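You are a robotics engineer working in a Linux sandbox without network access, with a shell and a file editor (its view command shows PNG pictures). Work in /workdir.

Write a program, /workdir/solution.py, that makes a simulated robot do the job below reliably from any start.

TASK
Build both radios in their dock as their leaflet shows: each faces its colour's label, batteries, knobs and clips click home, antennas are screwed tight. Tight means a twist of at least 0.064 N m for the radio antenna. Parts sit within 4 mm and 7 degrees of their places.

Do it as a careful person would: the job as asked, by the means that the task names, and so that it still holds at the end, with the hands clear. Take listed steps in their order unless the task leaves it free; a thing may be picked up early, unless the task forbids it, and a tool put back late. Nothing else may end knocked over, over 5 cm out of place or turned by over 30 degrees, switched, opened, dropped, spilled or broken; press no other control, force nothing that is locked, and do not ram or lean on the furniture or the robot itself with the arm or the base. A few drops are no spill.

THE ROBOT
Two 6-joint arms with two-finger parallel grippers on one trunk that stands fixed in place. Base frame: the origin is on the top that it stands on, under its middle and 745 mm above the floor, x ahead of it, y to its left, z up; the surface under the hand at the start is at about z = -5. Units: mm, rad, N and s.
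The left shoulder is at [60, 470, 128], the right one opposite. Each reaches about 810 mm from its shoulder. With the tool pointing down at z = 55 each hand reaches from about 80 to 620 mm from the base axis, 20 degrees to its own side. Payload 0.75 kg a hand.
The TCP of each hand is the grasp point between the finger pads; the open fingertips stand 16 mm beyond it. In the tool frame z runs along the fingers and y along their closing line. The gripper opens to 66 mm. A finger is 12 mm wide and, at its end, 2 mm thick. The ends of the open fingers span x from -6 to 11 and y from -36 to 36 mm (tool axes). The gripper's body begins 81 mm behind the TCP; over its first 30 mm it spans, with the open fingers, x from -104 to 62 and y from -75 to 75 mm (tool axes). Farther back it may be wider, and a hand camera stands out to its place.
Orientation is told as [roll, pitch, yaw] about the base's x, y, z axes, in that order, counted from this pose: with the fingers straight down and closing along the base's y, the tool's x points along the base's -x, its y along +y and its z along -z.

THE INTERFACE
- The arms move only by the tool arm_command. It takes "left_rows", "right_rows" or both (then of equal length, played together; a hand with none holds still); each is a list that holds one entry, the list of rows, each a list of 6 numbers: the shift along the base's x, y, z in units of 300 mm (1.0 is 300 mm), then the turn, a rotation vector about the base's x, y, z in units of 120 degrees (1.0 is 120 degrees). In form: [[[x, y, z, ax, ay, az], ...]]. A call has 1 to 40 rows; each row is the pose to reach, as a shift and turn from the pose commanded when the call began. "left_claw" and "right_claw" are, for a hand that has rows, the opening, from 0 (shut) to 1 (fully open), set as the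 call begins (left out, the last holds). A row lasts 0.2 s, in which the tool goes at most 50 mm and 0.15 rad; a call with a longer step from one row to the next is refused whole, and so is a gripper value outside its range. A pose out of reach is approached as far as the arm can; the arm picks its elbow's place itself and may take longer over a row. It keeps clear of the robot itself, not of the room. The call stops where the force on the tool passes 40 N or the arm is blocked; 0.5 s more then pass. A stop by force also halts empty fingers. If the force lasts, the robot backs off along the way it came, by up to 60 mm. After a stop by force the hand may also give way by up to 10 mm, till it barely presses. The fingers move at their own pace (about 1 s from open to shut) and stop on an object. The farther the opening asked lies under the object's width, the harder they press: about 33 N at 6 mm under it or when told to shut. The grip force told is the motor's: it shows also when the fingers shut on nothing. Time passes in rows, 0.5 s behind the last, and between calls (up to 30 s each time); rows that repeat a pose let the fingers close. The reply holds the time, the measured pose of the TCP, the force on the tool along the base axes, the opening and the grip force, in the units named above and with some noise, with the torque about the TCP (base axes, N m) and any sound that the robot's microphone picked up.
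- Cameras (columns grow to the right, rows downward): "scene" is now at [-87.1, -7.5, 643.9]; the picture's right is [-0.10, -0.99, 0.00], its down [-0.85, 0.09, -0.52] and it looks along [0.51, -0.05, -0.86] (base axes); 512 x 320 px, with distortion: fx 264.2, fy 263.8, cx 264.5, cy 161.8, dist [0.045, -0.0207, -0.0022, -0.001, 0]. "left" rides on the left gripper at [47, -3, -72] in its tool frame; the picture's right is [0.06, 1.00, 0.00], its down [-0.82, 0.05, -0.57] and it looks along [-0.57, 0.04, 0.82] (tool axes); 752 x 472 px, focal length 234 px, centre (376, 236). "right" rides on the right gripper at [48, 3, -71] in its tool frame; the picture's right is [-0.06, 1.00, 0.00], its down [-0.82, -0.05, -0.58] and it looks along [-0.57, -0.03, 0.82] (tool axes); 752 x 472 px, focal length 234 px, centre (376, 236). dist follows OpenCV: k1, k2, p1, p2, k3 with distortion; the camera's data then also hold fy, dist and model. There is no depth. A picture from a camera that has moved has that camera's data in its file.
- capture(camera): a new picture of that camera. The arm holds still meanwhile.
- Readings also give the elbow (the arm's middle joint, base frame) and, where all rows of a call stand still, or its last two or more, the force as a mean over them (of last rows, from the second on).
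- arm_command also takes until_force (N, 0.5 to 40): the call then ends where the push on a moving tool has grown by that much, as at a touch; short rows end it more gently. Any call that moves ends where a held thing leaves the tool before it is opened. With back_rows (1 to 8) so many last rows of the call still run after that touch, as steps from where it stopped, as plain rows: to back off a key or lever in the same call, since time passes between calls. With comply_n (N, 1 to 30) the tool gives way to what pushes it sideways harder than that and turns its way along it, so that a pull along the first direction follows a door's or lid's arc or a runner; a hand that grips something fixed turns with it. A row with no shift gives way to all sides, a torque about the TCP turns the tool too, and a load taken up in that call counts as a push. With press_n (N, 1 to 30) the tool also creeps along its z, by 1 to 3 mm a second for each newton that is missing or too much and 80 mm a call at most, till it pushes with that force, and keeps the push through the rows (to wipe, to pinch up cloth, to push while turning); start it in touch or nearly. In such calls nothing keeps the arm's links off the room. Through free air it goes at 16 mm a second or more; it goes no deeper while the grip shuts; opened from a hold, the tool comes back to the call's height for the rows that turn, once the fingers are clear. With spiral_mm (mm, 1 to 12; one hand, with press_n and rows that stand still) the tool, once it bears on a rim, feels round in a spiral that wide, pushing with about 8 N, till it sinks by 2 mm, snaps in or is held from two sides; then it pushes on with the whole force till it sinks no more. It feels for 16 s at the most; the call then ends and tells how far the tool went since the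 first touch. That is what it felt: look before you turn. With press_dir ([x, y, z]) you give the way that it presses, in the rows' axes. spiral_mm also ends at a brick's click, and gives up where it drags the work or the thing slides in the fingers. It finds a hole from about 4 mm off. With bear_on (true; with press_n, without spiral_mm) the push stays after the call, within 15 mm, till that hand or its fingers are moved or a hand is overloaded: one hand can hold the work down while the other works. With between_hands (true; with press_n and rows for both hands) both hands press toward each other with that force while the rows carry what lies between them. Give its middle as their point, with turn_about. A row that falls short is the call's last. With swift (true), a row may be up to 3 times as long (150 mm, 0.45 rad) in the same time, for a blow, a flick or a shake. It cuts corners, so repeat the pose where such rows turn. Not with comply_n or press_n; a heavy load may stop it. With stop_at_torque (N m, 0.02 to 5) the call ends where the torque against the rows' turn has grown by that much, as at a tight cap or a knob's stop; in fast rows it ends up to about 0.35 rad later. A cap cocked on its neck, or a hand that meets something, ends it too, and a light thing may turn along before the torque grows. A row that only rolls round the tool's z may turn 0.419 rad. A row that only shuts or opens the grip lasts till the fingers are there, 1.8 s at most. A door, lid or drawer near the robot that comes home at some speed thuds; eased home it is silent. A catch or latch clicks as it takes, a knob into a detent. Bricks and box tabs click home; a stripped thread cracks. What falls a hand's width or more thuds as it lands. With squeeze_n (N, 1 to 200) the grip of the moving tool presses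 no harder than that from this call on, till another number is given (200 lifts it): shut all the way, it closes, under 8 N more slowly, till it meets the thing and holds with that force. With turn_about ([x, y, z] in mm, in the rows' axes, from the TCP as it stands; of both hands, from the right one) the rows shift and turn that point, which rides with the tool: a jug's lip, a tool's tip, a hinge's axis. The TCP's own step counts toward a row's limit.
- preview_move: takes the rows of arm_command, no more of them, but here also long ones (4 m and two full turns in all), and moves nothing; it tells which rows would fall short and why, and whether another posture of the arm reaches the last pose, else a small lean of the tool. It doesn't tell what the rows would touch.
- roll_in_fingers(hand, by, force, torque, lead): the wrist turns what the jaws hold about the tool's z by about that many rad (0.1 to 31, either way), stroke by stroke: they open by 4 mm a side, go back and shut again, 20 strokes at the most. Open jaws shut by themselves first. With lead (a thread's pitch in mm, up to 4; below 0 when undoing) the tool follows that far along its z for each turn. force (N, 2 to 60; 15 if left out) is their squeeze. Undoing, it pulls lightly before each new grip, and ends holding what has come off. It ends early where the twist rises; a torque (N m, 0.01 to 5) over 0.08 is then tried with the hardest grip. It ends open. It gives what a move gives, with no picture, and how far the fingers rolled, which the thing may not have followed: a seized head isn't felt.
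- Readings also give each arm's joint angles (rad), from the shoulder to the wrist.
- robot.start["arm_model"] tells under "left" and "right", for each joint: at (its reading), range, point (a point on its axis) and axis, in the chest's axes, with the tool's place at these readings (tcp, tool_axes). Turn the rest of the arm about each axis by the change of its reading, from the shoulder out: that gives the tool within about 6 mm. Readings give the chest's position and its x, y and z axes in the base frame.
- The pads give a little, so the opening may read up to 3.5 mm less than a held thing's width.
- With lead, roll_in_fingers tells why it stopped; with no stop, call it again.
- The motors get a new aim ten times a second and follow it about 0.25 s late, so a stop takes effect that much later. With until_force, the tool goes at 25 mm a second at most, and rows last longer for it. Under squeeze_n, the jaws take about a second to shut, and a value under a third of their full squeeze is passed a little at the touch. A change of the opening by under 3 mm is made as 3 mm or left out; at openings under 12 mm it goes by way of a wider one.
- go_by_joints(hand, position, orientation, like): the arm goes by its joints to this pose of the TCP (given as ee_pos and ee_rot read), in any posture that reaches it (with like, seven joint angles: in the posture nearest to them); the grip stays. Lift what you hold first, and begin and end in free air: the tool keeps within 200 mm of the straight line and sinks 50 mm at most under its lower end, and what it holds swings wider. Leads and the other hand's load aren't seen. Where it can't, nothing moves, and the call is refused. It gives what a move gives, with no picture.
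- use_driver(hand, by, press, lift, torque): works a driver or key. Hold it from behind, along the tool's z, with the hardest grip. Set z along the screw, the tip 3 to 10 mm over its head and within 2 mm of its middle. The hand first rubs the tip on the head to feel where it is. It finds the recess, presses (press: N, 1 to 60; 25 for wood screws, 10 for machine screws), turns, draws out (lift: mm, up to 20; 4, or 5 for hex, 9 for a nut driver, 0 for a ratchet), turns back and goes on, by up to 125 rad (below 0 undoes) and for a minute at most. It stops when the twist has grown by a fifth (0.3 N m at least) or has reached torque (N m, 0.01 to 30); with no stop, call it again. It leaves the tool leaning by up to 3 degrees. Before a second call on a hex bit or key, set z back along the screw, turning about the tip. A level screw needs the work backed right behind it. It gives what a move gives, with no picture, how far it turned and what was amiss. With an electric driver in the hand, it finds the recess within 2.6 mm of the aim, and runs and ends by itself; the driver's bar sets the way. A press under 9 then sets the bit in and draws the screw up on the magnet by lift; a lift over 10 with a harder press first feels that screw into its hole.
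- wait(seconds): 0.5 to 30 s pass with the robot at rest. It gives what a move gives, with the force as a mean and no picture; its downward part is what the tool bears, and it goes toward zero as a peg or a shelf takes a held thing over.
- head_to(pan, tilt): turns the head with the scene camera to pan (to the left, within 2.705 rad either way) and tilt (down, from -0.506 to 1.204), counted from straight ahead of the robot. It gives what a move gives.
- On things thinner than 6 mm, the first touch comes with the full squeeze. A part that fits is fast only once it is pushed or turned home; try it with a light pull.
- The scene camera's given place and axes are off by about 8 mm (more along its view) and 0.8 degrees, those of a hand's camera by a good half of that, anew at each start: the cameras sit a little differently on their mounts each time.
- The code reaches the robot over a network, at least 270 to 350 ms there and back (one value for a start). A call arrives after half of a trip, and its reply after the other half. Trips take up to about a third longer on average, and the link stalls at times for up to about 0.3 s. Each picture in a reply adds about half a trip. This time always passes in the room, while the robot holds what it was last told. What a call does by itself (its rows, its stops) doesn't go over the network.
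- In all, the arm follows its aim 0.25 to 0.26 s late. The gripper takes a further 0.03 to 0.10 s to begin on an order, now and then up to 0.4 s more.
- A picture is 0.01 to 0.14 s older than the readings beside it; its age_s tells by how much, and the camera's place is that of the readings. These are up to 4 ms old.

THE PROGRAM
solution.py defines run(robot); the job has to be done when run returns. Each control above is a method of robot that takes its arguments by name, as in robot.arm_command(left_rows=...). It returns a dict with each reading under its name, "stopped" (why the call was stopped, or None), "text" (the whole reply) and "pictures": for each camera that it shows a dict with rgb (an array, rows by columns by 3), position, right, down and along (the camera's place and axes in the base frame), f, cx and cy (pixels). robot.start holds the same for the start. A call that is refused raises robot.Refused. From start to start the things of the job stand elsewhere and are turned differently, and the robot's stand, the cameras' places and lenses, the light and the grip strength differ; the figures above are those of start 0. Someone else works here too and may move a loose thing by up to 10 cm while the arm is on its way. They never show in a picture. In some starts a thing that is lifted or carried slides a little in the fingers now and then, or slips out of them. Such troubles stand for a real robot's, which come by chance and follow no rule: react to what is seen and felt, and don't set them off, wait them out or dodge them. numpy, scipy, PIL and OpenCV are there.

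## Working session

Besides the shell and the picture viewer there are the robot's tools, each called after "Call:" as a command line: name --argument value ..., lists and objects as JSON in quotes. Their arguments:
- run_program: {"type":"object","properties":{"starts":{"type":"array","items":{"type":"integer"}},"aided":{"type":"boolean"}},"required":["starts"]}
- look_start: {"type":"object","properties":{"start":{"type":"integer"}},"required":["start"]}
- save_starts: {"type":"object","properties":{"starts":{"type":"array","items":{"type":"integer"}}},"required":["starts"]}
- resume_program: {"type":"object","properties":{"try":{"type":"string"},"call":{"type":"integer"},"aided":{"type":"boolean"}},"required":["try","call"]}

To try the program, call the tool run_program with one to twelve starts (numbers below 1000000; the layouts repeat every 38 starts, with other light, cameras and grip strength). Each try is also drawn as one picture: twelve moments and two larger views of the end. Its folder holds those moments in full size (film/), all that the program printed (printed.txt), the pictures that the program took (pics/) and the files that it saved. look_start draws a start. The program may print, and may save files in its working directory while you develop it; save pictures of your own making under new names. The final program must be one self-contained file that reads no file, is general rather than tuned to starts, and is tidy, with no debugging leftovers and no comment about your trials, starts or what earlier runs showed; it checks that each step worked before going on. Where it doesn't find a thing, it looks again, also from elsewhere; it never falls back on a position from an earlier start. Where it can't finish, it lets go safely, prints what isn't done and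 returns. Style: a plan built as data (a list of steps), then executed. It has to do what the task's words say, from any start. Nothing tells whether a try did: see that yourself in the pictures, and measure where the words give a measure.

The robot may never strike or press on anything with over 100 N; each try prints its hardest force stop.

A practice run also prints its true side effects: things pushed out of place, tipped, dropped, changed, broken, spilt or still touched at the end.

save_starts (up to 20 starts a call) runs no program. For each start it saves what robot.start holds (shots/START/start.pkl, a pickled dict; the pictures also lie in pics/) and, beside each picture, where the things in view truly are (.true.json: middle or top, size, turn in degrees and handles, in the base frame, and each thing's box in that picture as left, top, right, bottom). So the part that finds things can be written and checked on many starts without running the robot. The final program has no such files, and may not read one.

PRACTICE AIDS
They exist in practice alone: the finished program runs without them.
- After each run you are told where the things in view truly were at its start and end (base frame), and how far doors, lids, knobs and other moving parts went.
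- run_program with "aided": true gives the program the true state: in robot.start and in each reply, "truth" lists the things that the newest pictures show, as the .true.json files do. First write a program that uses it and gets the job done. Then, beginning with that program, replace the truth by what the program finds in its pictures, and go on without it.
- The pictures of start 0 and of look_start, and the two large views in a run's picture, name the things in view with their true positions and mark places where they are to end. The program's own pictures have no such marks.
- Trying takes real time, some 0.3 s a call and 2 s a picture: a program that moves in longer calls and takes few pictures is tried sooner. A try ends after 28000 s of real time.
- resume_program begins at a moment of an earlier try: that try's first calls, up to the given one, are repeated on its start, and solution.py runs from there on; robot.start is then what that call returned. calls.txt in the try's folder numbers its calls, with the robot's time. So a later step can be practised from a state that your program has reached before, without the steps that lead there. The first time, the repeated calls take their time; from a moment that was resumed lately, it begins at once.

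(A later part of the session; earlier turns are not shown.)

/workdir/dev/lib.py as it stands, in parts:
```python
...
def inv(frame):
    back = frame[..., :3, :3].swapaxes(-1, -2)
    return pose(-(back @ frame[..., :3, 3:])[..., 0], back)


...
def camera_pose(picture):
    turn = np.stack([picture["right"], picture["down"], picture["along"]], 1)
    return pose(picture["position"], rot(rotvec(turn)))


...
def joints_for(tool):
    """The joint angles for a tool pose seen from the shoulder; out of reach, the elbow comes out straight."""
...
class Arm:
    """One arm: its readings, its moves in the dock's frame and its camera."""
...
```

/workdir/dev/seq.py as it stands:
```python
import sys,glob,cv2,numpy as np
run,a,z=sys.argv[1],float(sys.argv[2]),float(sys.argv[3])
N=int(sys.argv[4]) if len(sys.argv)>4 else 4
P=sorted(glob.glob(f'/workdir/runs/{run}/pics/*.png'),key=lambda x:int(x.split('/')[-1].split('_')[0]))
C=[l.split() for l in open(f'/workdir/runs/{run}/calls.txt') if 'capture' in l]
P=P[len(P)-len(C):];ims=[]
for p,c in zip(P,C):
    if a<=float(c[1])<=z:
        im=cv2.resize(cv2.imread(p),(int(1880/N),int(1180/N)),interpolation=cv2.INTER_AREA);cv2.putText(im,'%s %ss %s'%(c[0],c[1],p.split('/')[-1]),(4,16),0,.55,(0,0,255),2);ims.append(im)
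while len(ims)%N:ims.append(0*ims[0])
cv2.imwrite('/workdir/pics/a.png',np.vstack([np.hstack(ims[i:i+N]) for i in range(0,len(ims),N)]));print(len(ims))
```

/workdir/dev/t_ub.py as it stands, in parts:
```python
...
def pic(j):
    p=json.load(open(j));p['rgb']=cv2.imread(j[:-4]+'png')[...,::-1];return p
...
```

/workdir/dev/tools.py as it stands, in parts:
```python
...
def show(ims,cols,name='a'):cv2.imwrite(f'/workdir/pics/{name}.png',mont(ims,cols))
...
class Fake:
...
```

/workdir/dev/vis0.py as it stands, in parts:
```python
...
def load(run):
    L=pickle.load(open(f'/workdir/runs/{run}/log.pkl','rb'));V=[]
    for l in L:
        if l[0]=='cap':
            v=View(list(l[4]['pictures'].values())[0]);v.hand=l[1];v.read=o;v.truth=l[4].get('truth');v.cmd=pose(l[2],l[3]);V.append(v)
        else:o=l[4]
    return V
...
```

View /workdir/runs/065_start8752/film.png

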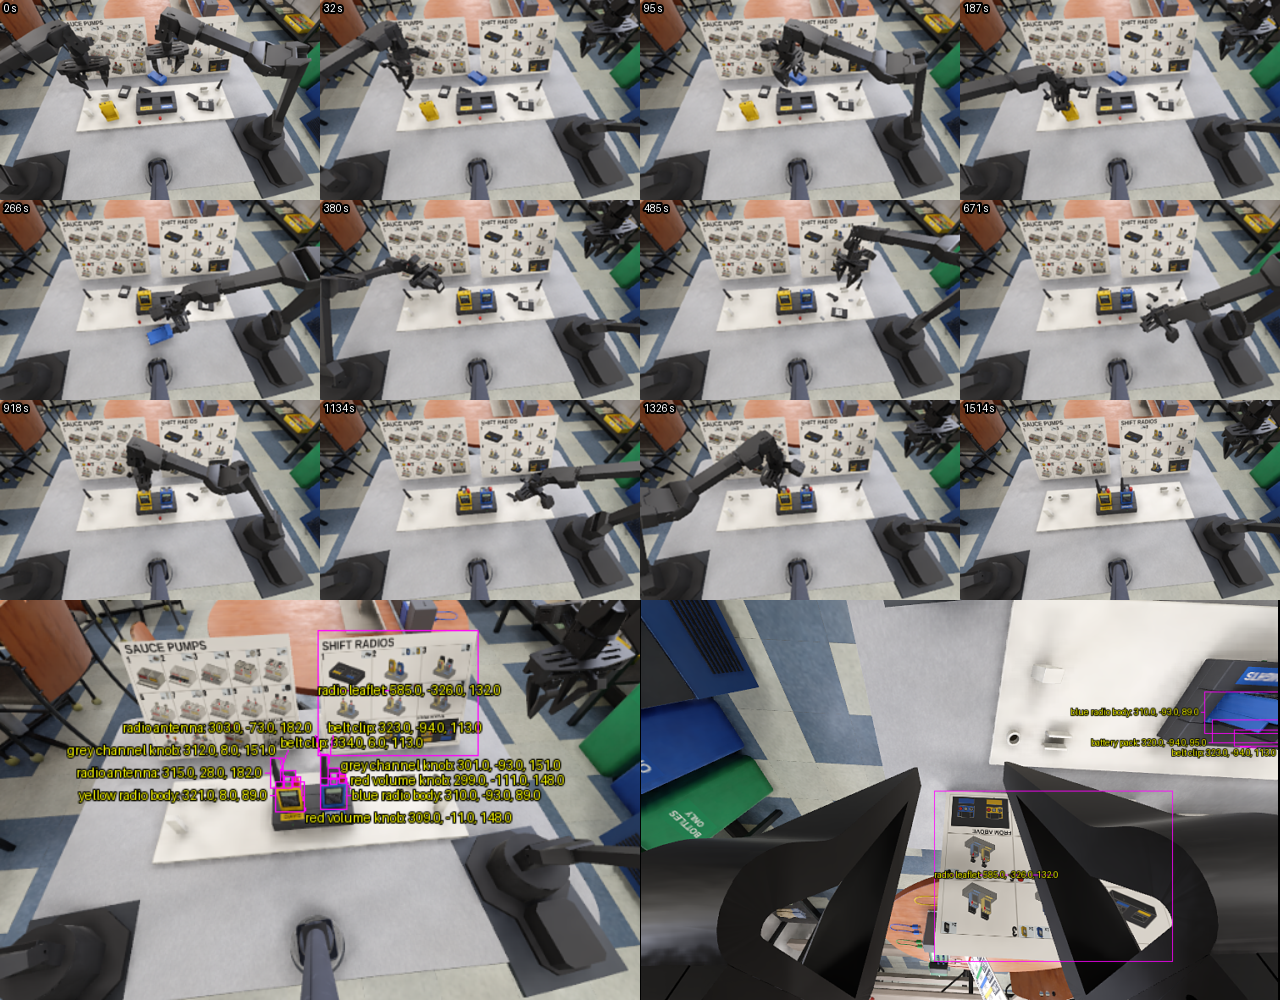

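Call:
run_program --starts '[8756,8757,8758,8759,8760,8761,8762,8763,8764,8765,8766,8767]'

```text
start 8756: the program ran to its end; ended at 1837 s after 783 calls; force stops 0; side effects: none; picture: runs/066_start8756/film.png
truly, at the start (base frame, mm): yellow radio body middle [402.0, 100.0, 60.0], turned -80.0 degrees; blue radio body middle [166.0, 74.0, 60.0], turned -158.0 degrees; battery pack middle [354.0, 74.0, 9.0], turned 4.0 degrees; grey channel knob middle [272.0, 233.0, 8.0], turned -122.0 degrees; red volume knob middle [209.0, 235.0, 9.0], turned -80.0 degrees; belt clip middle [351.0, 317.0, 4.0], turned 10.0 degrees; radio antenna middle [317.0, 379.0, 43.0], turned -86.0 degrees; battery pack middle [388.0, -86.0, 9.0], turned 50.0 degrees; grey channel knob middle [205.0, -179.0, 8.0], turned -119.0 degrees; red volume knob middle [249.0, -291.0, 9.0], turned 28.0 degrees; belt clip middle [257.0, -344.0, -2.0], turned -10.0 degrees; radio antenna middle [370.0, -309.0, 43.0], turned -86.0 degrees; twin radio dock middle [274.0, 30.0, 22.0], turned -86.0 degrees; white parts board middle [284.0, 31.0, 27.0], turned -86.0 degrees; sauce pump leaflet middle [569.0, 279.0, 123.0], turned -86.0 degrees; radio leaflet middle [568.0, -194.0, 123.0], turned -88.0 degrees
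truly, at the end (base frame, mm): yellow radio body middle [270.0, 80.0, 80.0], turned -88.0 degrees; blue radio body middle [276.0, -21.0, 80.0], turned -86.0 degrees; battery pack middle [280.0, 80.0, 86.0], turned 93.0 degrees; grey channel knob middle [261.0, 78.0, 142.0], turned 60.0 degrees; red volume knob middle [261.0, 60.0, 139.0], turned 158.0 degrees; belt clip middle [283.0, 80.0, 104.0], turned -87.0 degrees; radio antenna middle [260.0, 98.0, 173.0], turned 38.0 degrees; battery pack middle [287.0, -20.0, 86.0], turned -86.0 degrees; grey channel knob middle [267.0, -22.0, 142.0], turned 19.0 degrees; red volume knob middle [269.0, -41.0, 139.0], turned -110.0 degrees; belt clip middle [289.0, -20.0, 104.0], turned -86.0 degrees; radio antenna middle [266.0, -3.0, 173.0], turned -174.0 degrees; sauce pump leaflet middle [573.0, 280.0, 123.0], turned -85.0 degrees
Setback: the left arm was stopped in row 5 (left hand): the held thing left the tool; the commanded pose is now the measured one.
Setback: the yellow body is not where it was.
Setback: the left arm was stopped in row 5 (left hand): the held thing left the tool; the commanded pose is now the measured one.
Setback: the grey knob is not where it was.
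Setback: there is no way to take the clip.
An antenna is tight at 0.169 N m.
An antenna is tight at 0.144 N m.
Both radios are built.

start 8757: the program ran to its end; ended at 1343 s after 630 calls; force stops 0; side effects: none; picture: runs/066_start8757/film.png
truly, at the start (base frame, mm): yellow radio body middle [347.0, -61.0, 68.0], turned -51.0 degrees; blue radio body middle [0.0, -98.0, 15.0], turned 92.0 degrees; battery pack middle [331.0, 238.0, 17.0], turned 89.0 degrees; grey channel knob middle [260.0, 159.0, 16.0], turned -160.0 degrees; red volume knob middle [143.0, 191.0, 17.0], turned -141.0 degrees; belt clip middle [120.0, 61.0, 8.0], turned 162.0 degrees; radio antenna middle [314.0, 358.0, 51.0], turned -91.0 degrees; battery pack middle [159.0, -330.0, 17.0], turned 169.0 degrees; grey channel knob middle [342.0, -137.0, 16.0], turned -81.0 degrees; red volume knob middle [140.0, -207.0, 17.0], turned 6.0 degrees; belt clip middle [251.0, -261.0, 22.0], turned -115.0 degrees; radio antenna middle [298.0, -332.0, 51.0], turned -91.0 degrees; sauce pump leaflet middle [555.0, 232.0, 132.0], turned -91.0 degrees; twin radio dock middle [236.0, 15.0, 30.0], turned -91.0 degrees; white parts board middle [246.0, 15.0, 35.0], turned -91.0 degrees; radio leaflet middle [512.0, -306.0, 132.0], turned -96.0 degrees
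truly, at the end (base frame, mm): yellow radio body middle [237.0, 64.0, 88.0], turned -93.0 degrees; blue radio body middle [234.0, -36.0, 88.0], turned -91.0 degrees; battery pack middle [247.0, 64.0, 94.0], turned -93.0 degrees; grey channel knob middle [228.0, 64.0, 150.0], turned 58.0 degrees; red volume knob middle [227.0, 46.0, 148.0], turned 53.0 degrees; belt clip middle [250.0, 64.0, 112.0], turned -93.0 degrees; radio antenna middle [229.0, 84.0, 182.0], turned -124.0 degrees; battery pack middle [244.0, -36.0, 94.0], turned -91.0 degrees; grey channel knob middle [225.0, -37.0, 150.0], turned 42.0 degrees; red volume knob middle [225.0, -56.0, 148.0], turned -128.0 degrees; belt clip middle [247.0, -37.0, 112.0], turned -92.0 degrees; radio antenna middle [225.0, -17.0, 182.0], turned -46.0 degrees; radio leaflet middle [512.0, -306.0, 132.0], turned -96.0 degrees; sauce pump leaflet middle [555.0, 232.0, 132.0], turned -91.0 degrees
An antenna is tight at 0.143 N m.
An antenna is tight at 0.160 N m.
Both radios are built.

start 8758: the program ran to its end; ended at 1490 s after 665 calls; force stops 0; side effects: none; picture: runs/066_start8758/film.png
truly, at the start (base frame, mm): yellow radio body middle [320.0, 133.0, 63.0], turned 103.0 degrees; blue radio body middle [365.0, -367.0, 63.0], turned 15.0 degrees; battery pack middle [192.0, 333.0, 12.0], turned -52.0 degrees; grey channel knob middle [260.0, 251.0, 15.0], turned -32.0 degrees; red volume knob middle [96.0, 346.0, 1.0], turned -172.0 degrees; belt clip middle [120.0, 196.0, 8.0], turned 76.0 degrees; radio antenna middle [241.0, 320.0, 47.0], turned -76.0 degrees; battery pack middle [420.0, -108.0, 11.0], turned 118.0 degrees; grey channel knob middle [235.0, -302.0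, 11.0], turned -41.0 degrees; red volume knob middle [359.0, -21.0, 13.0], turned 154.0 degrees; belt clip middle [449.0, -160.0, 8.0], turned -71.0 degrees; radio antenna middle [413.0, -348.0, 47.0], turned -76.0 degrees; twin radio dock middle [259.0, -32.0, 25.0], turned -76.0 degrees; white parts board middle [269.0, -29.0, 30.0], turned -76.0 degrees; sauce pump leaflet middle [507.0, 265.0, 127.0], turned -76.0 degrees; radio leaflet middle [610.0, -162.0, 127.0], turned -75.0 degrees
truly, at the end (base frame, mm): yellow radio body middle [247.0, 17.0, 83.0], turned -78.0 degrees; blue radio body middle [271.0, -80.0, 83.0], turned -78.0 degrees; battery pack middle [257.0, 19.0, 89.0], turned -78.0 degrees; grey channel knob middle [238.0, 14.0, 146.0], turned 55.0 degrees; red volume knob middle [242.0, -4.0, 143.0], turned -29.0 degrees; belt clip middle [259.0, 20.0, 108.0], turned -78.0 degrees; radio antenna middle [234.0, 34.0, 177.0], turned 122.0 degrees; battery pack middle [281.0, -78.0, 89.0], turned -78.0 degrees; grey channel knob middle [263.0, -83.0, 146.0], turned -92.0 degrees; red volume knob middle [267.0, -101.0, 143.0], turned 62.0 degrees; belt clip middle [284.0, -77.0, 108.0], turned -78.0 degrees; radio antenna middle [259.0, -63.0, 177.0], turned 57.0 degrees; sauce pump leaflet middle [507.0, 265.0, 127.0], turned -76.0 degrees
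Setback: the red knob lies the other way round.
An antenna is tight at 0.140 N m.
An antenna is tight at 0.132 N m.
Both radios are built.

start 8759: the program ran to its end; ended at 1255 s after 563 calls; force stops 0; side effects: none; picture: runs/066_start8759/film.png
truly, at the start (base frame, mm): yellow radio body middle [377.0, 256.0, 66.0], turned -164.0 degrees; blue radio body middle [443.0, -116.0, 66.0], turned -124.0 degrees; battery pack middle [172.0, 25.0, 15.0], turned 110.0 degrees; grey channel knob middle [296.0, 111.0, 14.0], turned -70.0 degrees; red volume knob middle [214.0, -85.0, 16.0], turned 61.0 degrees; belt clip middle [418.0, 8.0, 11.0], turned -147.0 degrees; radio antenna middle [304.0, 325.0, 50.0], turned -80.0 degrees; battery pack middle [454.0, -190.0, 15.0], turned 179.0 degrees; grey channel knob middle [383.0, -57.0, 14.0], turned 63.0 degrees; red volume knob middle [462.0, -352.0, 16.0], turned 37.0 degrees; belt clip middle [251.0, -325.0, 11.0], turned -175.0 degrees; radio antenna middle [424.0, -355.0, 50.0], turned -80.0 degrees; twin radio dock middle [295.0, -27.0, 28.0], turned -80.0 degrees; white parts board middle [305.0, -26.0, 33.0], turned -80.0 degrees; radio leaflet middle [618.0, -237.0, 130.0], turned -81.0 degrees; sauce pump leaflet middle [565.0, 249.0, 130.0], turned -80.0 degrees
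truly, at the end (base frame, mm): yellow radio body middle [286.0, 22.0, 86.0], turned -82.0 degrees; blue radio body middle [303.0, -77.0, 86.0], turned -80.0 degrees; battery pack middle [297.0, 23.0, 92.0], turned -82.0 degrees; grey channel knob middle [277.0, 20.0, 148.0], turned -7.0 degrees; red volume knob middle [280.0, 1.0, 146.0], turned 176.0 degrees; belt clip middle [299.0, 24.0, 111.0], turned -82.0 degrees; radio antenna middle [275.0, 39.0, 180.0], turned 142.0 degrees; battery pack middle [313.0, -76.0, 92.0], turned -80.0 degrees; grey channel knob middle [294.0, -80.0, 148.0], turned -113.0 degrees; red volume knob middle [297.0, -98.0, 146.0], turned -69.0 degrees; belt clip middle [316.0, -75.0, 111.0], turned -80.0 degrees; radio antenna middle [291.0, -60.0, 180.0], turned 122.0 degrees; sauce pump leaflet middle [565.0, 249.0, 130.0], turned -80.0 degrees
An antenna is tight at 0.155 N m.
An antenna is tight at 0.121 N m.
Both radios are built.

start 8760: the program ran to its end; ended at 1501 s after 678 calls; force stops 0; side effects: none; picture: runs/066_start8760/film.png
truly, at the start (base frame, mm): yellow radio body middle [473.0, -136.0, 60.0], turned 19.0 degrees; blue radio body middle [373.0, 32.0, 66.0], turned 15.0 degrees; battery pack middle [239.0, 155.0, 15.0], turned 129.0 degrees; grey channel knob middle [215.0, -183.0, 14.0], turned 60.0 degrees; red volume knob middle [291.0, 201.0, 15.0], turned -147.0 degrees; belt clip middle [132.0, 250.0, 8.0], turned 108.0 degrees; radio antenna middle [284.0, 322.0, 49.0], turned -81.0 degrees; battery pack middle [369.0, -90.0, 15.0], turned -172.0 degrees; grey channel knob middle [281.0, -409.0, 14.0], turned 25.0 degrees; red volume knob middle [178.0, -3.0,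 15.0], turned 109.0 degrees; belt clip middle [351.0, -324.0, 10.0], turned -164.0 degrees; radio antenna middle [395.0, -359.0, 49.0], turned -81.0 degrees; twin radio dock middle [270.0, -30.0, 28.0], turned -81.0 degrees; white parts board middle [280.0, -28.0, 33.0], turned -81.0 degrees; sauce pump leaflet middle [543.0, 243.0, 129.0], turned -81.0 degrees; radio leaflet middle [590.0, -199.0, 129.0], turned -82.0 degrees
truly, at the end (base frame, mm): yellow radio body middle [262.0, 19.0, 86.0], turned -83.0 degrees; blue radio body middle [278.0, -79.0, 86.0], turned -82.0 degrees; battery pack middle [272.0, 21.0, 92.0], turned -82.0 degrees; grey channel knob middle [253.0, 17.0, 148.0], turned -69.0 degrees; red volume knob middle [256.0, -1.0, 146.0], turned 76.0 degrees; belt clip middle [275.0, 21.0, 110.0], turned -81.0 degrees; radio antenna middle [251.0, 37.0, 180.0], turned -22.0 degrees; battery pack middle [289.0, -78.0, 92.0], turned -82.0 degrees; grey channel knob middle [269.0, -82.0, 148.0], turned -125.0 degrees; red volume knob middle [272.0, -100.0, 146.0], turned 169.0 degrees; belt clip middle [291.0, -78.0, 110.0], turned -83.0 degrees; radio antenna middle [267.0, -62.0, 180.0], turned 53.0 degrees; sauce pump leaflet middle [543.0, 243.0, 129.0], turned -81.0 degrees
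Setback: the grey knob is not where it was.
An antenna is tight at 0.160 N m.
An antenna is tight at 0.134 N m.
Both radios are built.

start 8761: the program ran to its end; ended at 1392 s after 624 calls; force stops 0; side effects: none; picture: runs/066_start8761/film.png
truly, at the start (base frame, mm): yellow radio body middle [413.0, -78.0, 69.0], turned -87.0 degrees; blue radio body middle [286.0, -393.0, 69.0], turned 73.0 degrees; battery pack middle [308.0, 189.0, 18.0], turned 135.0 degrees; grey channel knob middle [421.0, 161.0, 17.0], turned 30.0 degrees; red volume knob middle [178.0, 330.0, 8.0], turned -115.0 degrees; belt clip middle [412.0, 201.0, 11.0], turned -102.0 degrees; radio antenna middle [369.0, 322.0, 52.0], turned -90.0 degrees; battery pack middle [280.0, -249.0, 18.0], turned -85.0 degrees; grey channel knob middle [199.0, -5.0, 17.0], turned 147.0 degrees; red volume knob middle [456.0, -196.0, 7.0], turned -89.0 degrees; belt clip middle [295.0, -188.0, 13.0], turned -54.0 degrees; radio antenna middle [369.0, -368.0, 52.0], turned -90.0 degrees; twin radio dock middle [299.0, -23.0, 31.0], turned -90.0 degrees; white parts board middle [309.0, -23.0, 36.0], turned -90.0 degrees; sauce pump leaflet middle [613.0, 202.0, 132.0], turned -90.0 degrees; radio leaflet middle [579.0, -322.0, 132.0], turned -90.0 degrees
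truly, at the end (base frame, mm): yellow radio body middle [299.0, 27.0, 89.0], turned -92.0 degrees; blue radio body middle [298.0, -74.0, 89.0], turned -90.0 degrees; battery pack middle [309.0, 27.0, 95.0], turned -92.0 degrees; grey channel knob middle [290.0, 26.0, 151.0], turned 41.0 degrees; red volume knob middle [290.0, 8.0, 149.0], turned 164.0 degrees; belt clip middle [312.0, 27.0, 113.0], turned -92.0 degrees; radio antenna middle [291.0, 46.0, 183.0], turned -17.0 degrees; battery pack middle [310.0, -74.0, 95.0], turned -90.0 degrees; grey channel knob middle [289.0, -75.0, 151.0], turned 107.0 degrees; red volume knob middle [289.0, -94.0, 149.0], turned 15.0 degrees; belt clip middle [312.0, -74.0, 113.0], turned -90.0 degrees; radio antenna middle [289.0, -55.0, 183.0], turned 135.0 degrees; radio leaflet middle [579.0, -322.0, 132.0], turned -90.0 degrees
Setback: the red knob lies the other way round.
An antenna is tight at 0.154 N m.
An antenna is tight at 0.135 N m.
Both radios are built.

start 8762: the program ran to its end; ended at 1317 s after 604 calls; force stops 0; side effects: none; picture: runs/066_start8762/film.png
truly, at the start (base frame, mm): yellow radio body middle [248.0, 118.0, 59.0], turned 85.0 degrees; blue radio body middle [267.0, -171.0, 59.0], turned 175.0 degrees; battery pack middle [217.0, 234.0, 8.0], turned 88.0 degrees; grey channel knob middle [466.0, 16.0, -3.0], turned 12.0 degrees; red volume knob middle [173.0, 278.0, -3.0], turned 93.0 degrees; belt clip middle [337.0, 156.0, 4.0], turned -109.0 degrees; radio antenna middle [369.0, 328.0, 43.0], turned -85.0 degrees; battery pack middle [278.0, -238.0, 8.0], turned -176.0 degrees; grey channel knob middle [464.0, -328.0, 8.0], turned -7.0 degrees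; red volume knob middle [364.0, -267.0, 9.0], turned 63.0 degrees; belt clip middle [255.0, -395.0, 0.0], turned 70.0 degrees; radio antenna middle [423.0, -360.0, 43.0], turned -85.0 degrees; twin radio dock middle [326.0, -21.0, 21.0], turned -85.0 degrees; white parts board middle [336.0, -21.0, 26.0], turned -85.0 degrees; sauce pump leaflet middle [621.0, 228.0, 123.0], turned -85.0 degrees
truly, at the end (base frame, mm): yellow radio body middle [322.0, 29.0, 79.0], turned -88.0 degrees; blue radio body middle [329.0, -72.0, 79.0], turned -85.0 degrees; battery pack middle [333.0, 29.0, 85.0], turned -87.0 degrees; grey channel knob middle [313.0, 27.0, 142.0], turned 139.0 degrees; red volume knob middle [314.0, 9.0, 139.0], turned 139.0 degrees; belt clip middle [335.0, 29.0, 104.0], turned -87.0 degrees; radio antenna middle [312.0, 47.0, 173.0], turned 78.0 degrees; battery pack middle [339.0, -71.0, 86.0], turned -86.0 degrees; grey channel knob middle [320.0, -73.0, 142.0], turned -58.0 degrees; red volume knob middle [322.0, -92.0, 139.0], turned -88.0 degrees; belt clip middle [342.0, -71.0, 104.0], turned -86.0 degrees; radio antenna middle [319.0, -54.0, 173.0], turned -160.0 degrees
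Setback: the red knob lies the other way round.
An antenna is tight at 0.166 N m.
An antenna is tight at 0.100 N m.
Both radios are built.

start 8763: the program ran to its end; ended at 1530 s after 721 calls; force stops 0; side effects: none; picture: runs/066_start8763/film.png
truly, at the start (base frame, mm): yellow radio body middle [414.0, -89.0, 68.0], turned -74.0 degrees; blue radio body middle [175.0, -241.0, 68.0], turned 109.0 degrees; battery pack middle [315.0, 282.0, 17.0], turned -87.0 degrees; grey channel knob middle [230.0, 206.0, 16.0], turned -177.0 degrees; red volume knob middle [316.0, 180.0, 17.0], turned -110.0 degrees; belt clip middle [285.0, 375.0, 11.0], turned 45.0 degrees; radio antenna middle [380.0, 345.0, 51.0], turned -93.0 degrees; battery pack middle [412.0, 42.0, 17.0], turned 94.0 degrees; grey channel knob middle [337.0, -198.0, 16.0], turned 90.0 degrees; red volume knob middle [272.0, -174.0, 17.0], turned 92.0 degrees; belt clip middle [389.0, -29.0, 12.0], turned 154.0 degrees; radio antenna middle [342.0, -344.0, 51.0], turned -93.0 degrees; twin radio dock middle [291.0, 4.0, 30.0], turned -93.0 degrees; white parts board middle [301.0, 4.0, 35.0], turned -93.0 degrees; radio leaflet middle [569.0, -256.0, 131.0], turned -98.0 degrees; sauce pump leaflet middle [616.0, 212.0, 131.0], turned -93.0 degrees
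truly, at the end (base frame, mm): yellow radio body middle [293.0, 54.0, 88.0], turned -94.0 degrees; blue radio body middle [287.0, -46.0, 88.0], turned -94.0 degrees; battery pack middle [303.0, 53.0, 94.0], turned -94.0 degrees; grey channel knob middle [284.0, 54.0, 150.0], turned 67.0 degrees; red volume knob middle [283.0, 35.0, 147.0], turned 68.0 degrees; belt clip middle [306.0, 53.0, 112.0], turned -94.0 degrees; radio antenna middle [286.0, 74.0, 181.0], turned 27.0 degrees; grey channel knob middle [278.0, -47.0, 150.0], turned -27.0 degrees; red volume knob middle [277.0, -65.0, 147.0], turned -164.0 degrees; belt clip middle [300.0, -47.0, 112.0], turned -94.0 degrees; radio antenna middle [280.0, -27.0, 181.0], turned -78.0 degrees; radio leaflet middle [569.0, -256.0, 131.0], turned -98.0 degrees
Setback: the grey knob is not where it was.
An antenna is tight at 0.113 N m.
An antenna is tight at 0.153 N m.
Both radios are built.

start 8764: the program ran to its end; ended at 3084 s after 1135 calls; force stops 3, the hardest at 42 N; side effects: none; picture: runs/066_start8764/film.png
truly, at the start (base frame, mm): yellow radio body middle [340.0, 130.0, 59.0], turned -82.0 degrees; blue radio body middle [338.0, -280.0, 59.0], turned 73.0 degrees; battery pack middle [213.0, 23.0, 8.0], turned -38.0 degrees; grey channel knob middle [443.0, -57.0, 7.0], turned -9.0 degrees; red volume knob middle [427.0, 298.0, 9.0], turned 51.0 degrees; belt clip middle [279.0, 196.0, 4.0], turned -179.0 degrees; radio antenna middle [408.0, 268.0, 43.0], turned -94.0 degrees; battery pack middle [427.0, -296.0, 8.0], turned 63.0 degrees; grey channel knob middle [178.0, -362.0, -3.0], turned -180.0 degrees; red volume knob middle [267.0, -443.0, 9.0],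 turned 51.0 degrees; belt clip middle [202.0, -177.0, -2.0], turned -114.0 degrees; radio antenna middle [366.0, -420.0, 43.0], turned -94.0 degrees; twin radio dock middle [317.0, -72.0, 21.0], turned -94.0 degrees; white parts board middle [327.0, -72.0, 26.0], turned -94.0 degrees; sauce pump leaflet middle [644.0, 134.0, 123.0], turned -94.0 degrees; radio leaflet middle [601.0, -324.0, 123.0], turned -94.0 degrees
truly, at the end (base frame, mm): yellow radio body middle [238.0, -320.0, 24.0], turned -58.0 degrees; blue radio body middle [219.0, -83.0, 79.0], turned -144.0 degrees; battery pack middle [243.0, -316.0, 13.0], turned -58.0 degrees; grey channel knob middle [291.0, -287.0, 33.0], turned -58.0 degrees; red volume knob middle [299.0, -304.0, 33.0], turned -58.0 degrees; belt clip middle [259.0, -307.0, 11.0], turned -58.0 degrees; radio antenna middle [309.0, -253.0, 33.0], turned -58.0 degrees; battery pack middle [226.0, -92.0, 85.0], turned -145.0 degrees; grey channel knob middle [213.0, -77.0, 142.0], turned 140.0 degrees; red volume knob middle [198.0, -88.0, 139.0], turned 26.0 degrees; belt clip middle [227.0, -94.0, 104.0], turned -145.0 degrees; radio antenna middle [550.0, -64.0, -2.0], turned 180.0 degrees; radio leaflet middle [601.0, -324.0, 123.0], turned -94.0 degrees
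Setback: the right arm was stopped in row 8 (right hand): the held thing left the tool; the commanded pose is now the measured one.
Setback: the grey knob is not where it was.
Setback: no grey knob was found.
Setback: the part is not in the fingers.
Setback: the antenna is not where it was.
Setback: the antenna has turned in the fingers.
Setback: the right arm was stopped in row 3 (right hand): the force on the tool passed its limit at 41 N (the readings are from after the stop); the commanded pose is now the measured one.
Setback: the part is not in the fingers.
Setback: the antenna is not where it was.
Setback: the right arm was stopped in row 18 (right hand): the force on the tool passed its limit at 40 N (the readings are from after the stop); the commanded pose is now the measured one.
Setback: there is no way to take the antenna.
Setback: there is no way to take the antenna.
Setback: the right arm was stopped in row 24 (right hand): the arm was blocked; the commanded pose is now the measured one.
Stopped: the right arm was stopped in row 24 (right hand): the arm was blocked; the commanded pose is now the measured one. Not done: antenna (yellow radio), antenna (blue radio).

start 8765: the program ran to its end; ended at 1396 s after 625 calls; force stops 0; side effects: none; picture: runs/066_start8765/film.png
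truly, at the start (base frame, mm): yellow radio body middle [189.0, 207.0, 62.0], turned 41.0 degrees; blue radio body middle [162.0, -337.0, 58.0], turned 130.0 degrees; battery pack middle [356.0, 183.0, 9.0], turned 109.0 degrees; grey channel knob middle [121.0, -115.0, 0.0], turned -157.0 degrees; red volume knob middle [79.0, 237.0, 0.0], turned 92.0 degrees; belt clip middle [319.0, 246.0, 6.0], turned -6.0 degrees; radio antenna middle [259.0, 349.0, 45.0], turned -81.0 degrees; battery pack middle [358.0, 49.0, 11.0], turned -45.0 degrees; grey channel knob middle [130.0, 107.0, 10.0], turned 177.0 degrees; red volume knob middle [288.0, -367.0, 11.0], turned 50.0 degrees; belt clip middle [344.0, -41.0, 6.0], turned 174.0 degrees; radio antenna middle [368.0, -332.0, 45.0], turned -81.0 degrees; twin radio dock middle [244.0, -3.0, 24.0], turned -81.0 degrees; sauce pump leaflet middle [518.0, 269.0, 125.0], turned -81.0 degrees; white parts board middle [254.0, -1.0, 29.0], turned -81.0 degrees; radio leaflet middle [569.0, -221.0, 125.0], turned -74.0 degrees
truly, at the end (base frame, mm): yellow radio body middle [236.0, 47.0, 82.0], turned -83.0 degrees; blue radio body middle [251.0, -53.0, 82.0], turned -81.0 degrees; battery pack middle [247.0, 48.0, 88.0], turned -83.0 degrees; grey channel knob middle [243.0, -55.0, 144.0], turned -157.0 degrees; red volume knob middle [230.0, 26.0, 142.0], turned 22.0 degrees; belt clip middle [249.0, 48.0, 106.0], turned -82.0 degrees; radio antenna middle [225.0, 64.0, 176.0], turned 156.0 degrees; battery pack middle [263.0, -51.0, 88.0], turned -81.0 degrees; grey channel knob middle [227.0, 44.0, 144.0], turned -34.0 degrees; red volume knob middle [246.0, -74.0, 142.0], turned 25.0 degrees; belt clip middle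 [264.0, -51.0, 106.0], turned -80.0 degrees; radio antenna middle [239.0, -36.0, 176.0], turned -169.0 degrees; sauce pump leaflet middle [518.0, 269.0, 125.0], turned -81.0 degrees; radio leaflet middle [569.0, -221.0, 125.0], turned -74.0 degrees
An antenna is tight at 0.150 N m.
An antenna is tight at 0.138 N m.
Both radios are built.

start 8766: the program ran to its end; ended at 1670 s after 730 calls; force stops 0; side effects: none; picture: runs/066_start8766/film.png
truly, at the start (base frame, mm): yellow radio body middle [11.0, 101.0, 19.0], turned -90.0 degrees; blue radio body middle [211.0, -260.0, 68.0], turned 128.0 degrees; battery pack middle [114.0, 2.0, 17.0], turned -157.0 degrees; grey channel knob middle [281.0, 400.0, 7.0], turned -20.0 degrees; red volume knob middle [199.0, 259.0, 18.0], turned -156.0 degrees; belt clip middle [163.0, 336.0, 13.0], turned 161.0 degrees; radio antenna middle [208.0, 344.0, 52.0], turned -77.0 degrees; battery pack middle [358.0, -92.0, 17.0], turned -176.0 degrees; grey channel knob middle [298.0, -397.0, 7.0], turned -93.0 degrees; red volume knob middle [136.0, -205.0, 7.0], turned 102.0 degrees; belt clip middle [131.0, -105.0, 10.0], turned 70.0 degrees; radio antenna middle [358.0, -330.0, 52.0], turned -77.0 degrees; sauce pump leaflet middle [472.0, 279.0, 132.0], turned -77.0 degrees; radio leaflet middle [556.0, -183.0, 132.0], turned -77.0 degrees
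truly, at the end (base frame, mm): yellow radio body middle [203.0, 40.0, 88.0], turned -80.0 degrees; blue radio body middle [225.0, -58.0, 88.0], turned -80.0 degrees; battery pack middle [214.0, 42.0, 94.0], turned -80.0 degrees; grey channel knob middle [195.0, 38.0, 151.0], turned -19.0 degrees; red volume knob middle [198.0, 19.0, 148.0], turned -66.0 degrees; belt clip middle [216.0, 43.0, 113.0], turned -79.0 degrees; radio antenna middle [191.0, 57.0, 182.0], turned 115.0 degrees; battery pack middle [235.0, -56.0, 94.0], turned -80.0 degrees; grey channel knob middle [216.0, -60.0, 151.0], turned -52.0 degrees; red volume knob middle [220.0, -79.0, 148.0], turned 148.0 degrees; belt clip middle [238.0, -55.0, 113.0], turned -80.0 degrees; radio antenna middle [213.0, -41.0, 182.0], turned 175.0 degrees; sauce pump leaflet middle [472.0, 279.0, 132.0], turned -77.0 degrees
Setback: the battery did not click home.
Setback: the battery is not where it was.
An antenna is tight at 0.099 N m.
An antenna is tight at 0.151 N m.
Both radios are built.

start 8767: the program ran to its end; ended at 1384 s after 649 calls; force stops 0; side effects: none; picture: runs/066_start8767/film.png
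truly, at the start (base frame, mm): yellow radio body middle [377.0, 64.0, 63.0], turned 2.0 degrees; blue radio body middle [258.0, -313.0, 63.0], turned 18.0 degrees; battery pack middle [244.0, 343.0, 12.0], turned 139.0 degrees; grey channel knob middle [341.0, 156.0, 11.0], turned -35.0 degrees; red volume knob middle [388.0, -49.0, 12.0], turned 1.0 degrees; belt clip middle [260.0, 186.0, 7.0], turned 53.0 degrees; radio antenna middle [299.0, 324.0, 46.0], turned -82.0 degrees; battery pack middle [457.0, -373.0, 12.0], turned 9.0 degrees; grey channel knob middle [415.0, -118.0, 11.0], turned -45.0 degrees; red volume knob middle [380.0, -88.0, 12.0], turned 55.0 degrees; belt clip middle [191.0, -176.0, 3.0], turned 118.0 degrees; radio antenna middle [400.0, -359.0, 46.0], turned -82.0 degrees; twin radio dock middle [280.0, -28.0, 25.0], turned -82.0 degrees; white parts board middle [290.0, -26.0, 30.0], turned -82.0 degrees; sauce pump leaflet middle [558.0, 240.0, 127.0], turned -82.0 degrees; radio leaflet middle [615.0, -263.0, 127.0], turned -78.0 degrees
truly, at the end (base frame, mm): yellow radio body middle [273.0, 22.0, 83.0], turned -84.0 degrees; blue radio body middle [287.0, -77.0, 83.0], turned -84.0 degrees; battery pack middle [285.0, 23.0, 89.0], turned -83.0 degrees; grey channel knob middle [264.0, 20.0, 145.0], turned -10.0 degrees; red volume knob middle [266.0, 2.0, 143.0], turned -106.0 degrees; belt clip middle [286.0, 23.0, 107.0], turned -83.0 degrees; radio antenna middle [262.0, 40.0, 177.0], turned -23.0 degrees; battery pack middle [298.0, -76.0, 89.0], turned -84.0 degrees; grey channel knob middle [279.0, -79.0, 145.0], turned -59.0 degrees; red volume knob middle [281.0, -98.0, 143.0], turned -9.0 degrees; belt clip middle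 [300.0, -76.0, 107.0], turned -84.0 degrees; radio antenna middle [276.0, -59.0, 177.0], turned -83.0 degrees; sauce pump leaflet middle [558.0, 240.0, 127.0], turned -82.0 degrees
Setback: the grey knob is not where it was.
An antenna is tight at 0.144 N m.
An antenna is tight at 0.158 N m.
Both radios are built.
```

View /workdir/runs/066_start8764/film.png

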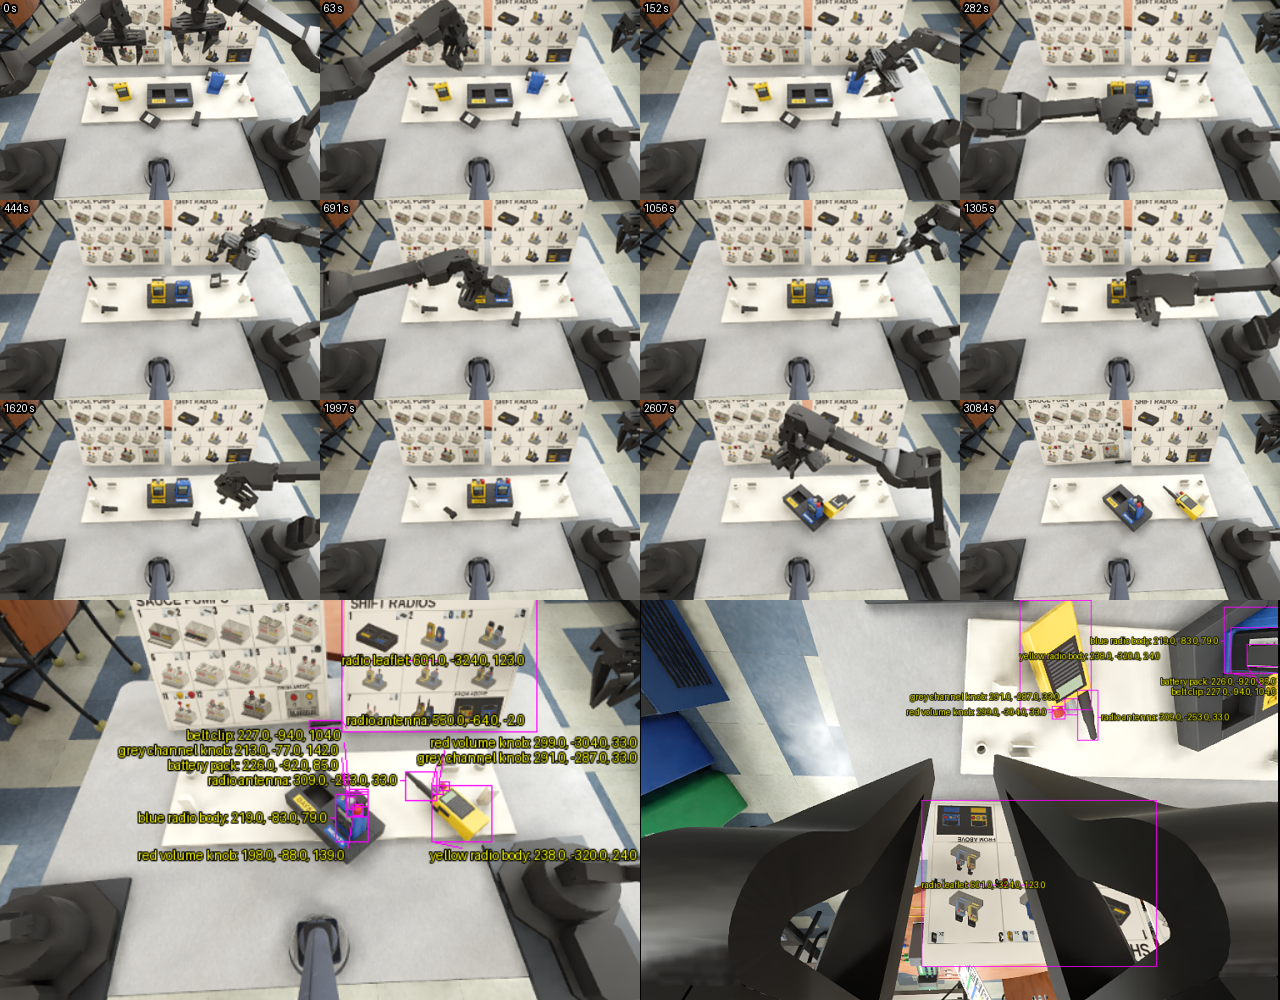

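```bash
cd /workdir
awk '{if($2-p>14)print $0, $2-p; p=$2}' runs/066_start8764/calls.txt; grep -v "arm_command$\|capture$" runs/066_start8764/calls.txt | head
```

```text
51 188.8 s arm_command 34.7
400 1116.3 s arm_command 16.5
464 1340.9 s arm_command 20.4
506 1477.7 s arm_command 16.4
548 1620.2 s arm_command 21
555 1660.5 s arm_command 26.6
859 2346.7 s arm_command 25.1
1015 2705.7 s arm_command 15.4
1029 2769.9 s arm_command 22.4
1063 2882.3 s arm_command 15.3
```

```bash
cd /workdir; python dev/seq.py 066_start8764 2130 2470 6
```

```text
36
```

View /workdir/pics/a.png

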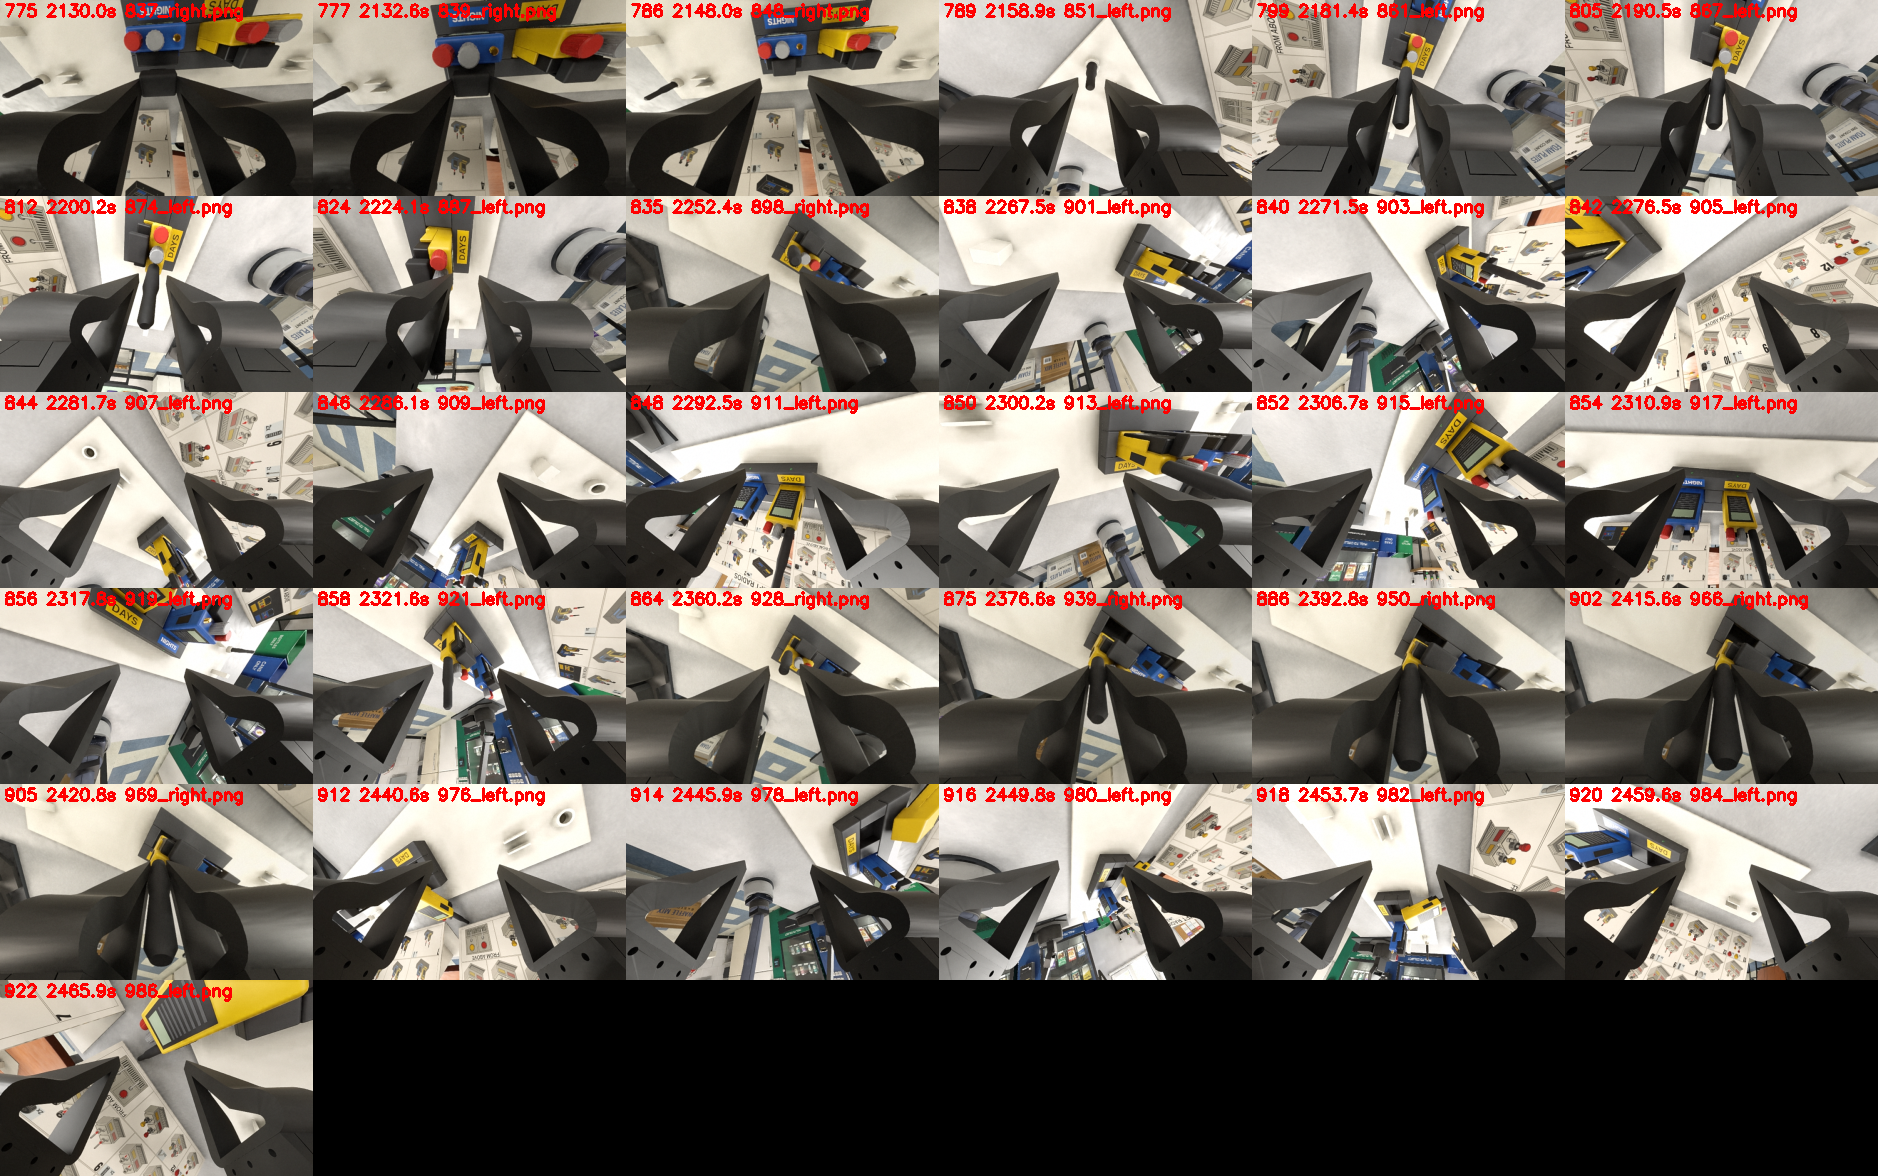

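```bash
cd /workdir; sed -n '805,836p' runs/066_start8764/calls.txt | awk '{printf "%s %s %.1f; ", $1,$4,$2-p; p=$2}'; echo; cd dev; python - <<'EOF'
from t_ub import *
s=json.load(open('/workdir/runs/066_start8764/pics/000_left.json')) if os.path.exists('/workdir/runs/066_start8764/pics/000_left.json') else None
st=pickle.load(open('/workdir/shots/24/start.pkl','rb'));a=Arm(Fake(st),-1)
ims=[]
for n in (861,867,874,887):
    p=pic(f'/workdir/runs/066_start8764/pics/{n}_left.json');t=camera_pose(p)@inv(a.mount);print(n,t[:3,3],t[:3,2],joints_for(inv(a.shoulder)@t));ims.append(p['rgb'][...,::-1])
show(ims,2)
EOF
```

```text
805 capture 2190.5; 806 arm_command 1.6; 807 arm_command 1.9; 808 arm_command 1.4; 809 arm_command 1.5; 810 arm_command 1.4; 811 arm_command 1.5; 812 capture 0.4; 813 arm_command 1.6; 814 arm_command 1.5; 815 arm_command 1.2; 816 arm_command 1.3; 817 arm_command 1.3; 818 arm_command 1.4; 819 arm_command 1.7; 820 arm_command 1.5; 821 arm_command 5.4; 822 arm_command 2.3; 823 arm_command 4.3; 824 capture 0.4; 825 arm_command 2.4; 826 arm_command 2.1; 827 arm_command 1.2; 828 arm_command 1.4; 829 arm_command 1.6; 830 arm_command 1.5; 831 arm_command 1.6; 832 arm_command 2.1; 833 arm_command 5.6; 834 arm_command 8.4; 835 capture 0.4; 836 arm_command 8.1; 
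861 [307.61  -1.75 211.82] [ 0.1  -0.09 -0.99] [-1.1   0.58  0.78  0.04  1.66 -2.86]
867 [309.33  -3.98 190.42] [ 0.05  0.01 -1.  ] [-1.1   0.72  0.59  0.05  1.82 -2.86]
874 [308.08  -4.69 177.36] [ 0.05  0.   -1.  ] [-1.11  0.69  0.7   0.05  1.73 -2.76]
887 [274.21 -16.99 162.84] [-0.02  0.05 -1.  ] [-1.16  0.74  0.64  0.    1.8  -2.69]
```

View /workdir/pics/a.png

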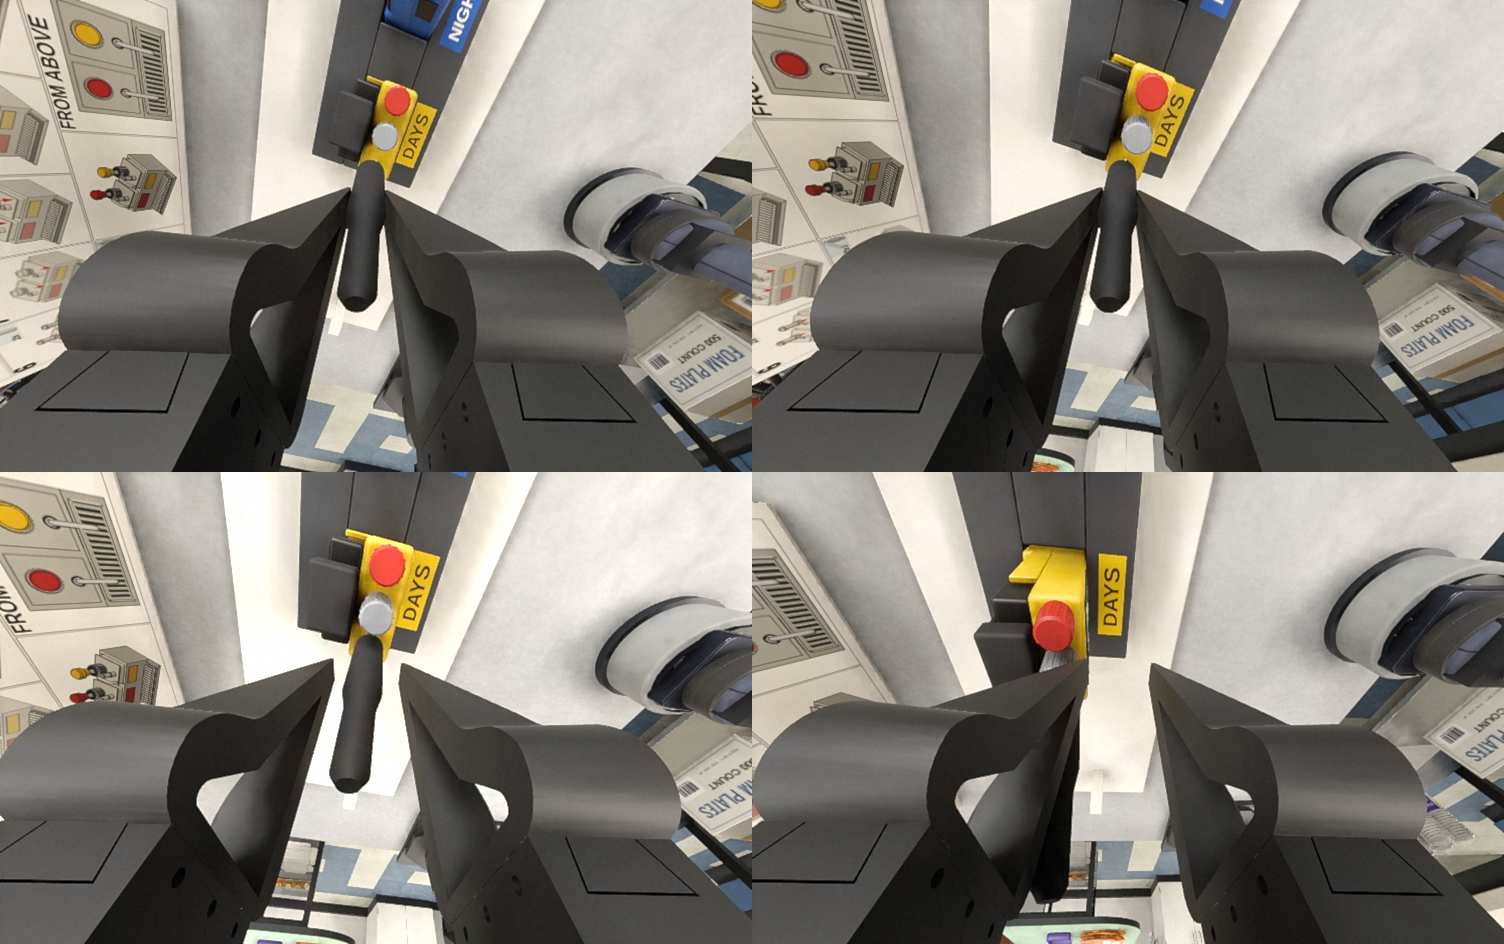

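Call:
save_starts --starts '[8764]'

```text
shots/8764: start.pkl, pics/000_scene.true.json, pics/000_right.true.json, pics/000_left.true.json
```

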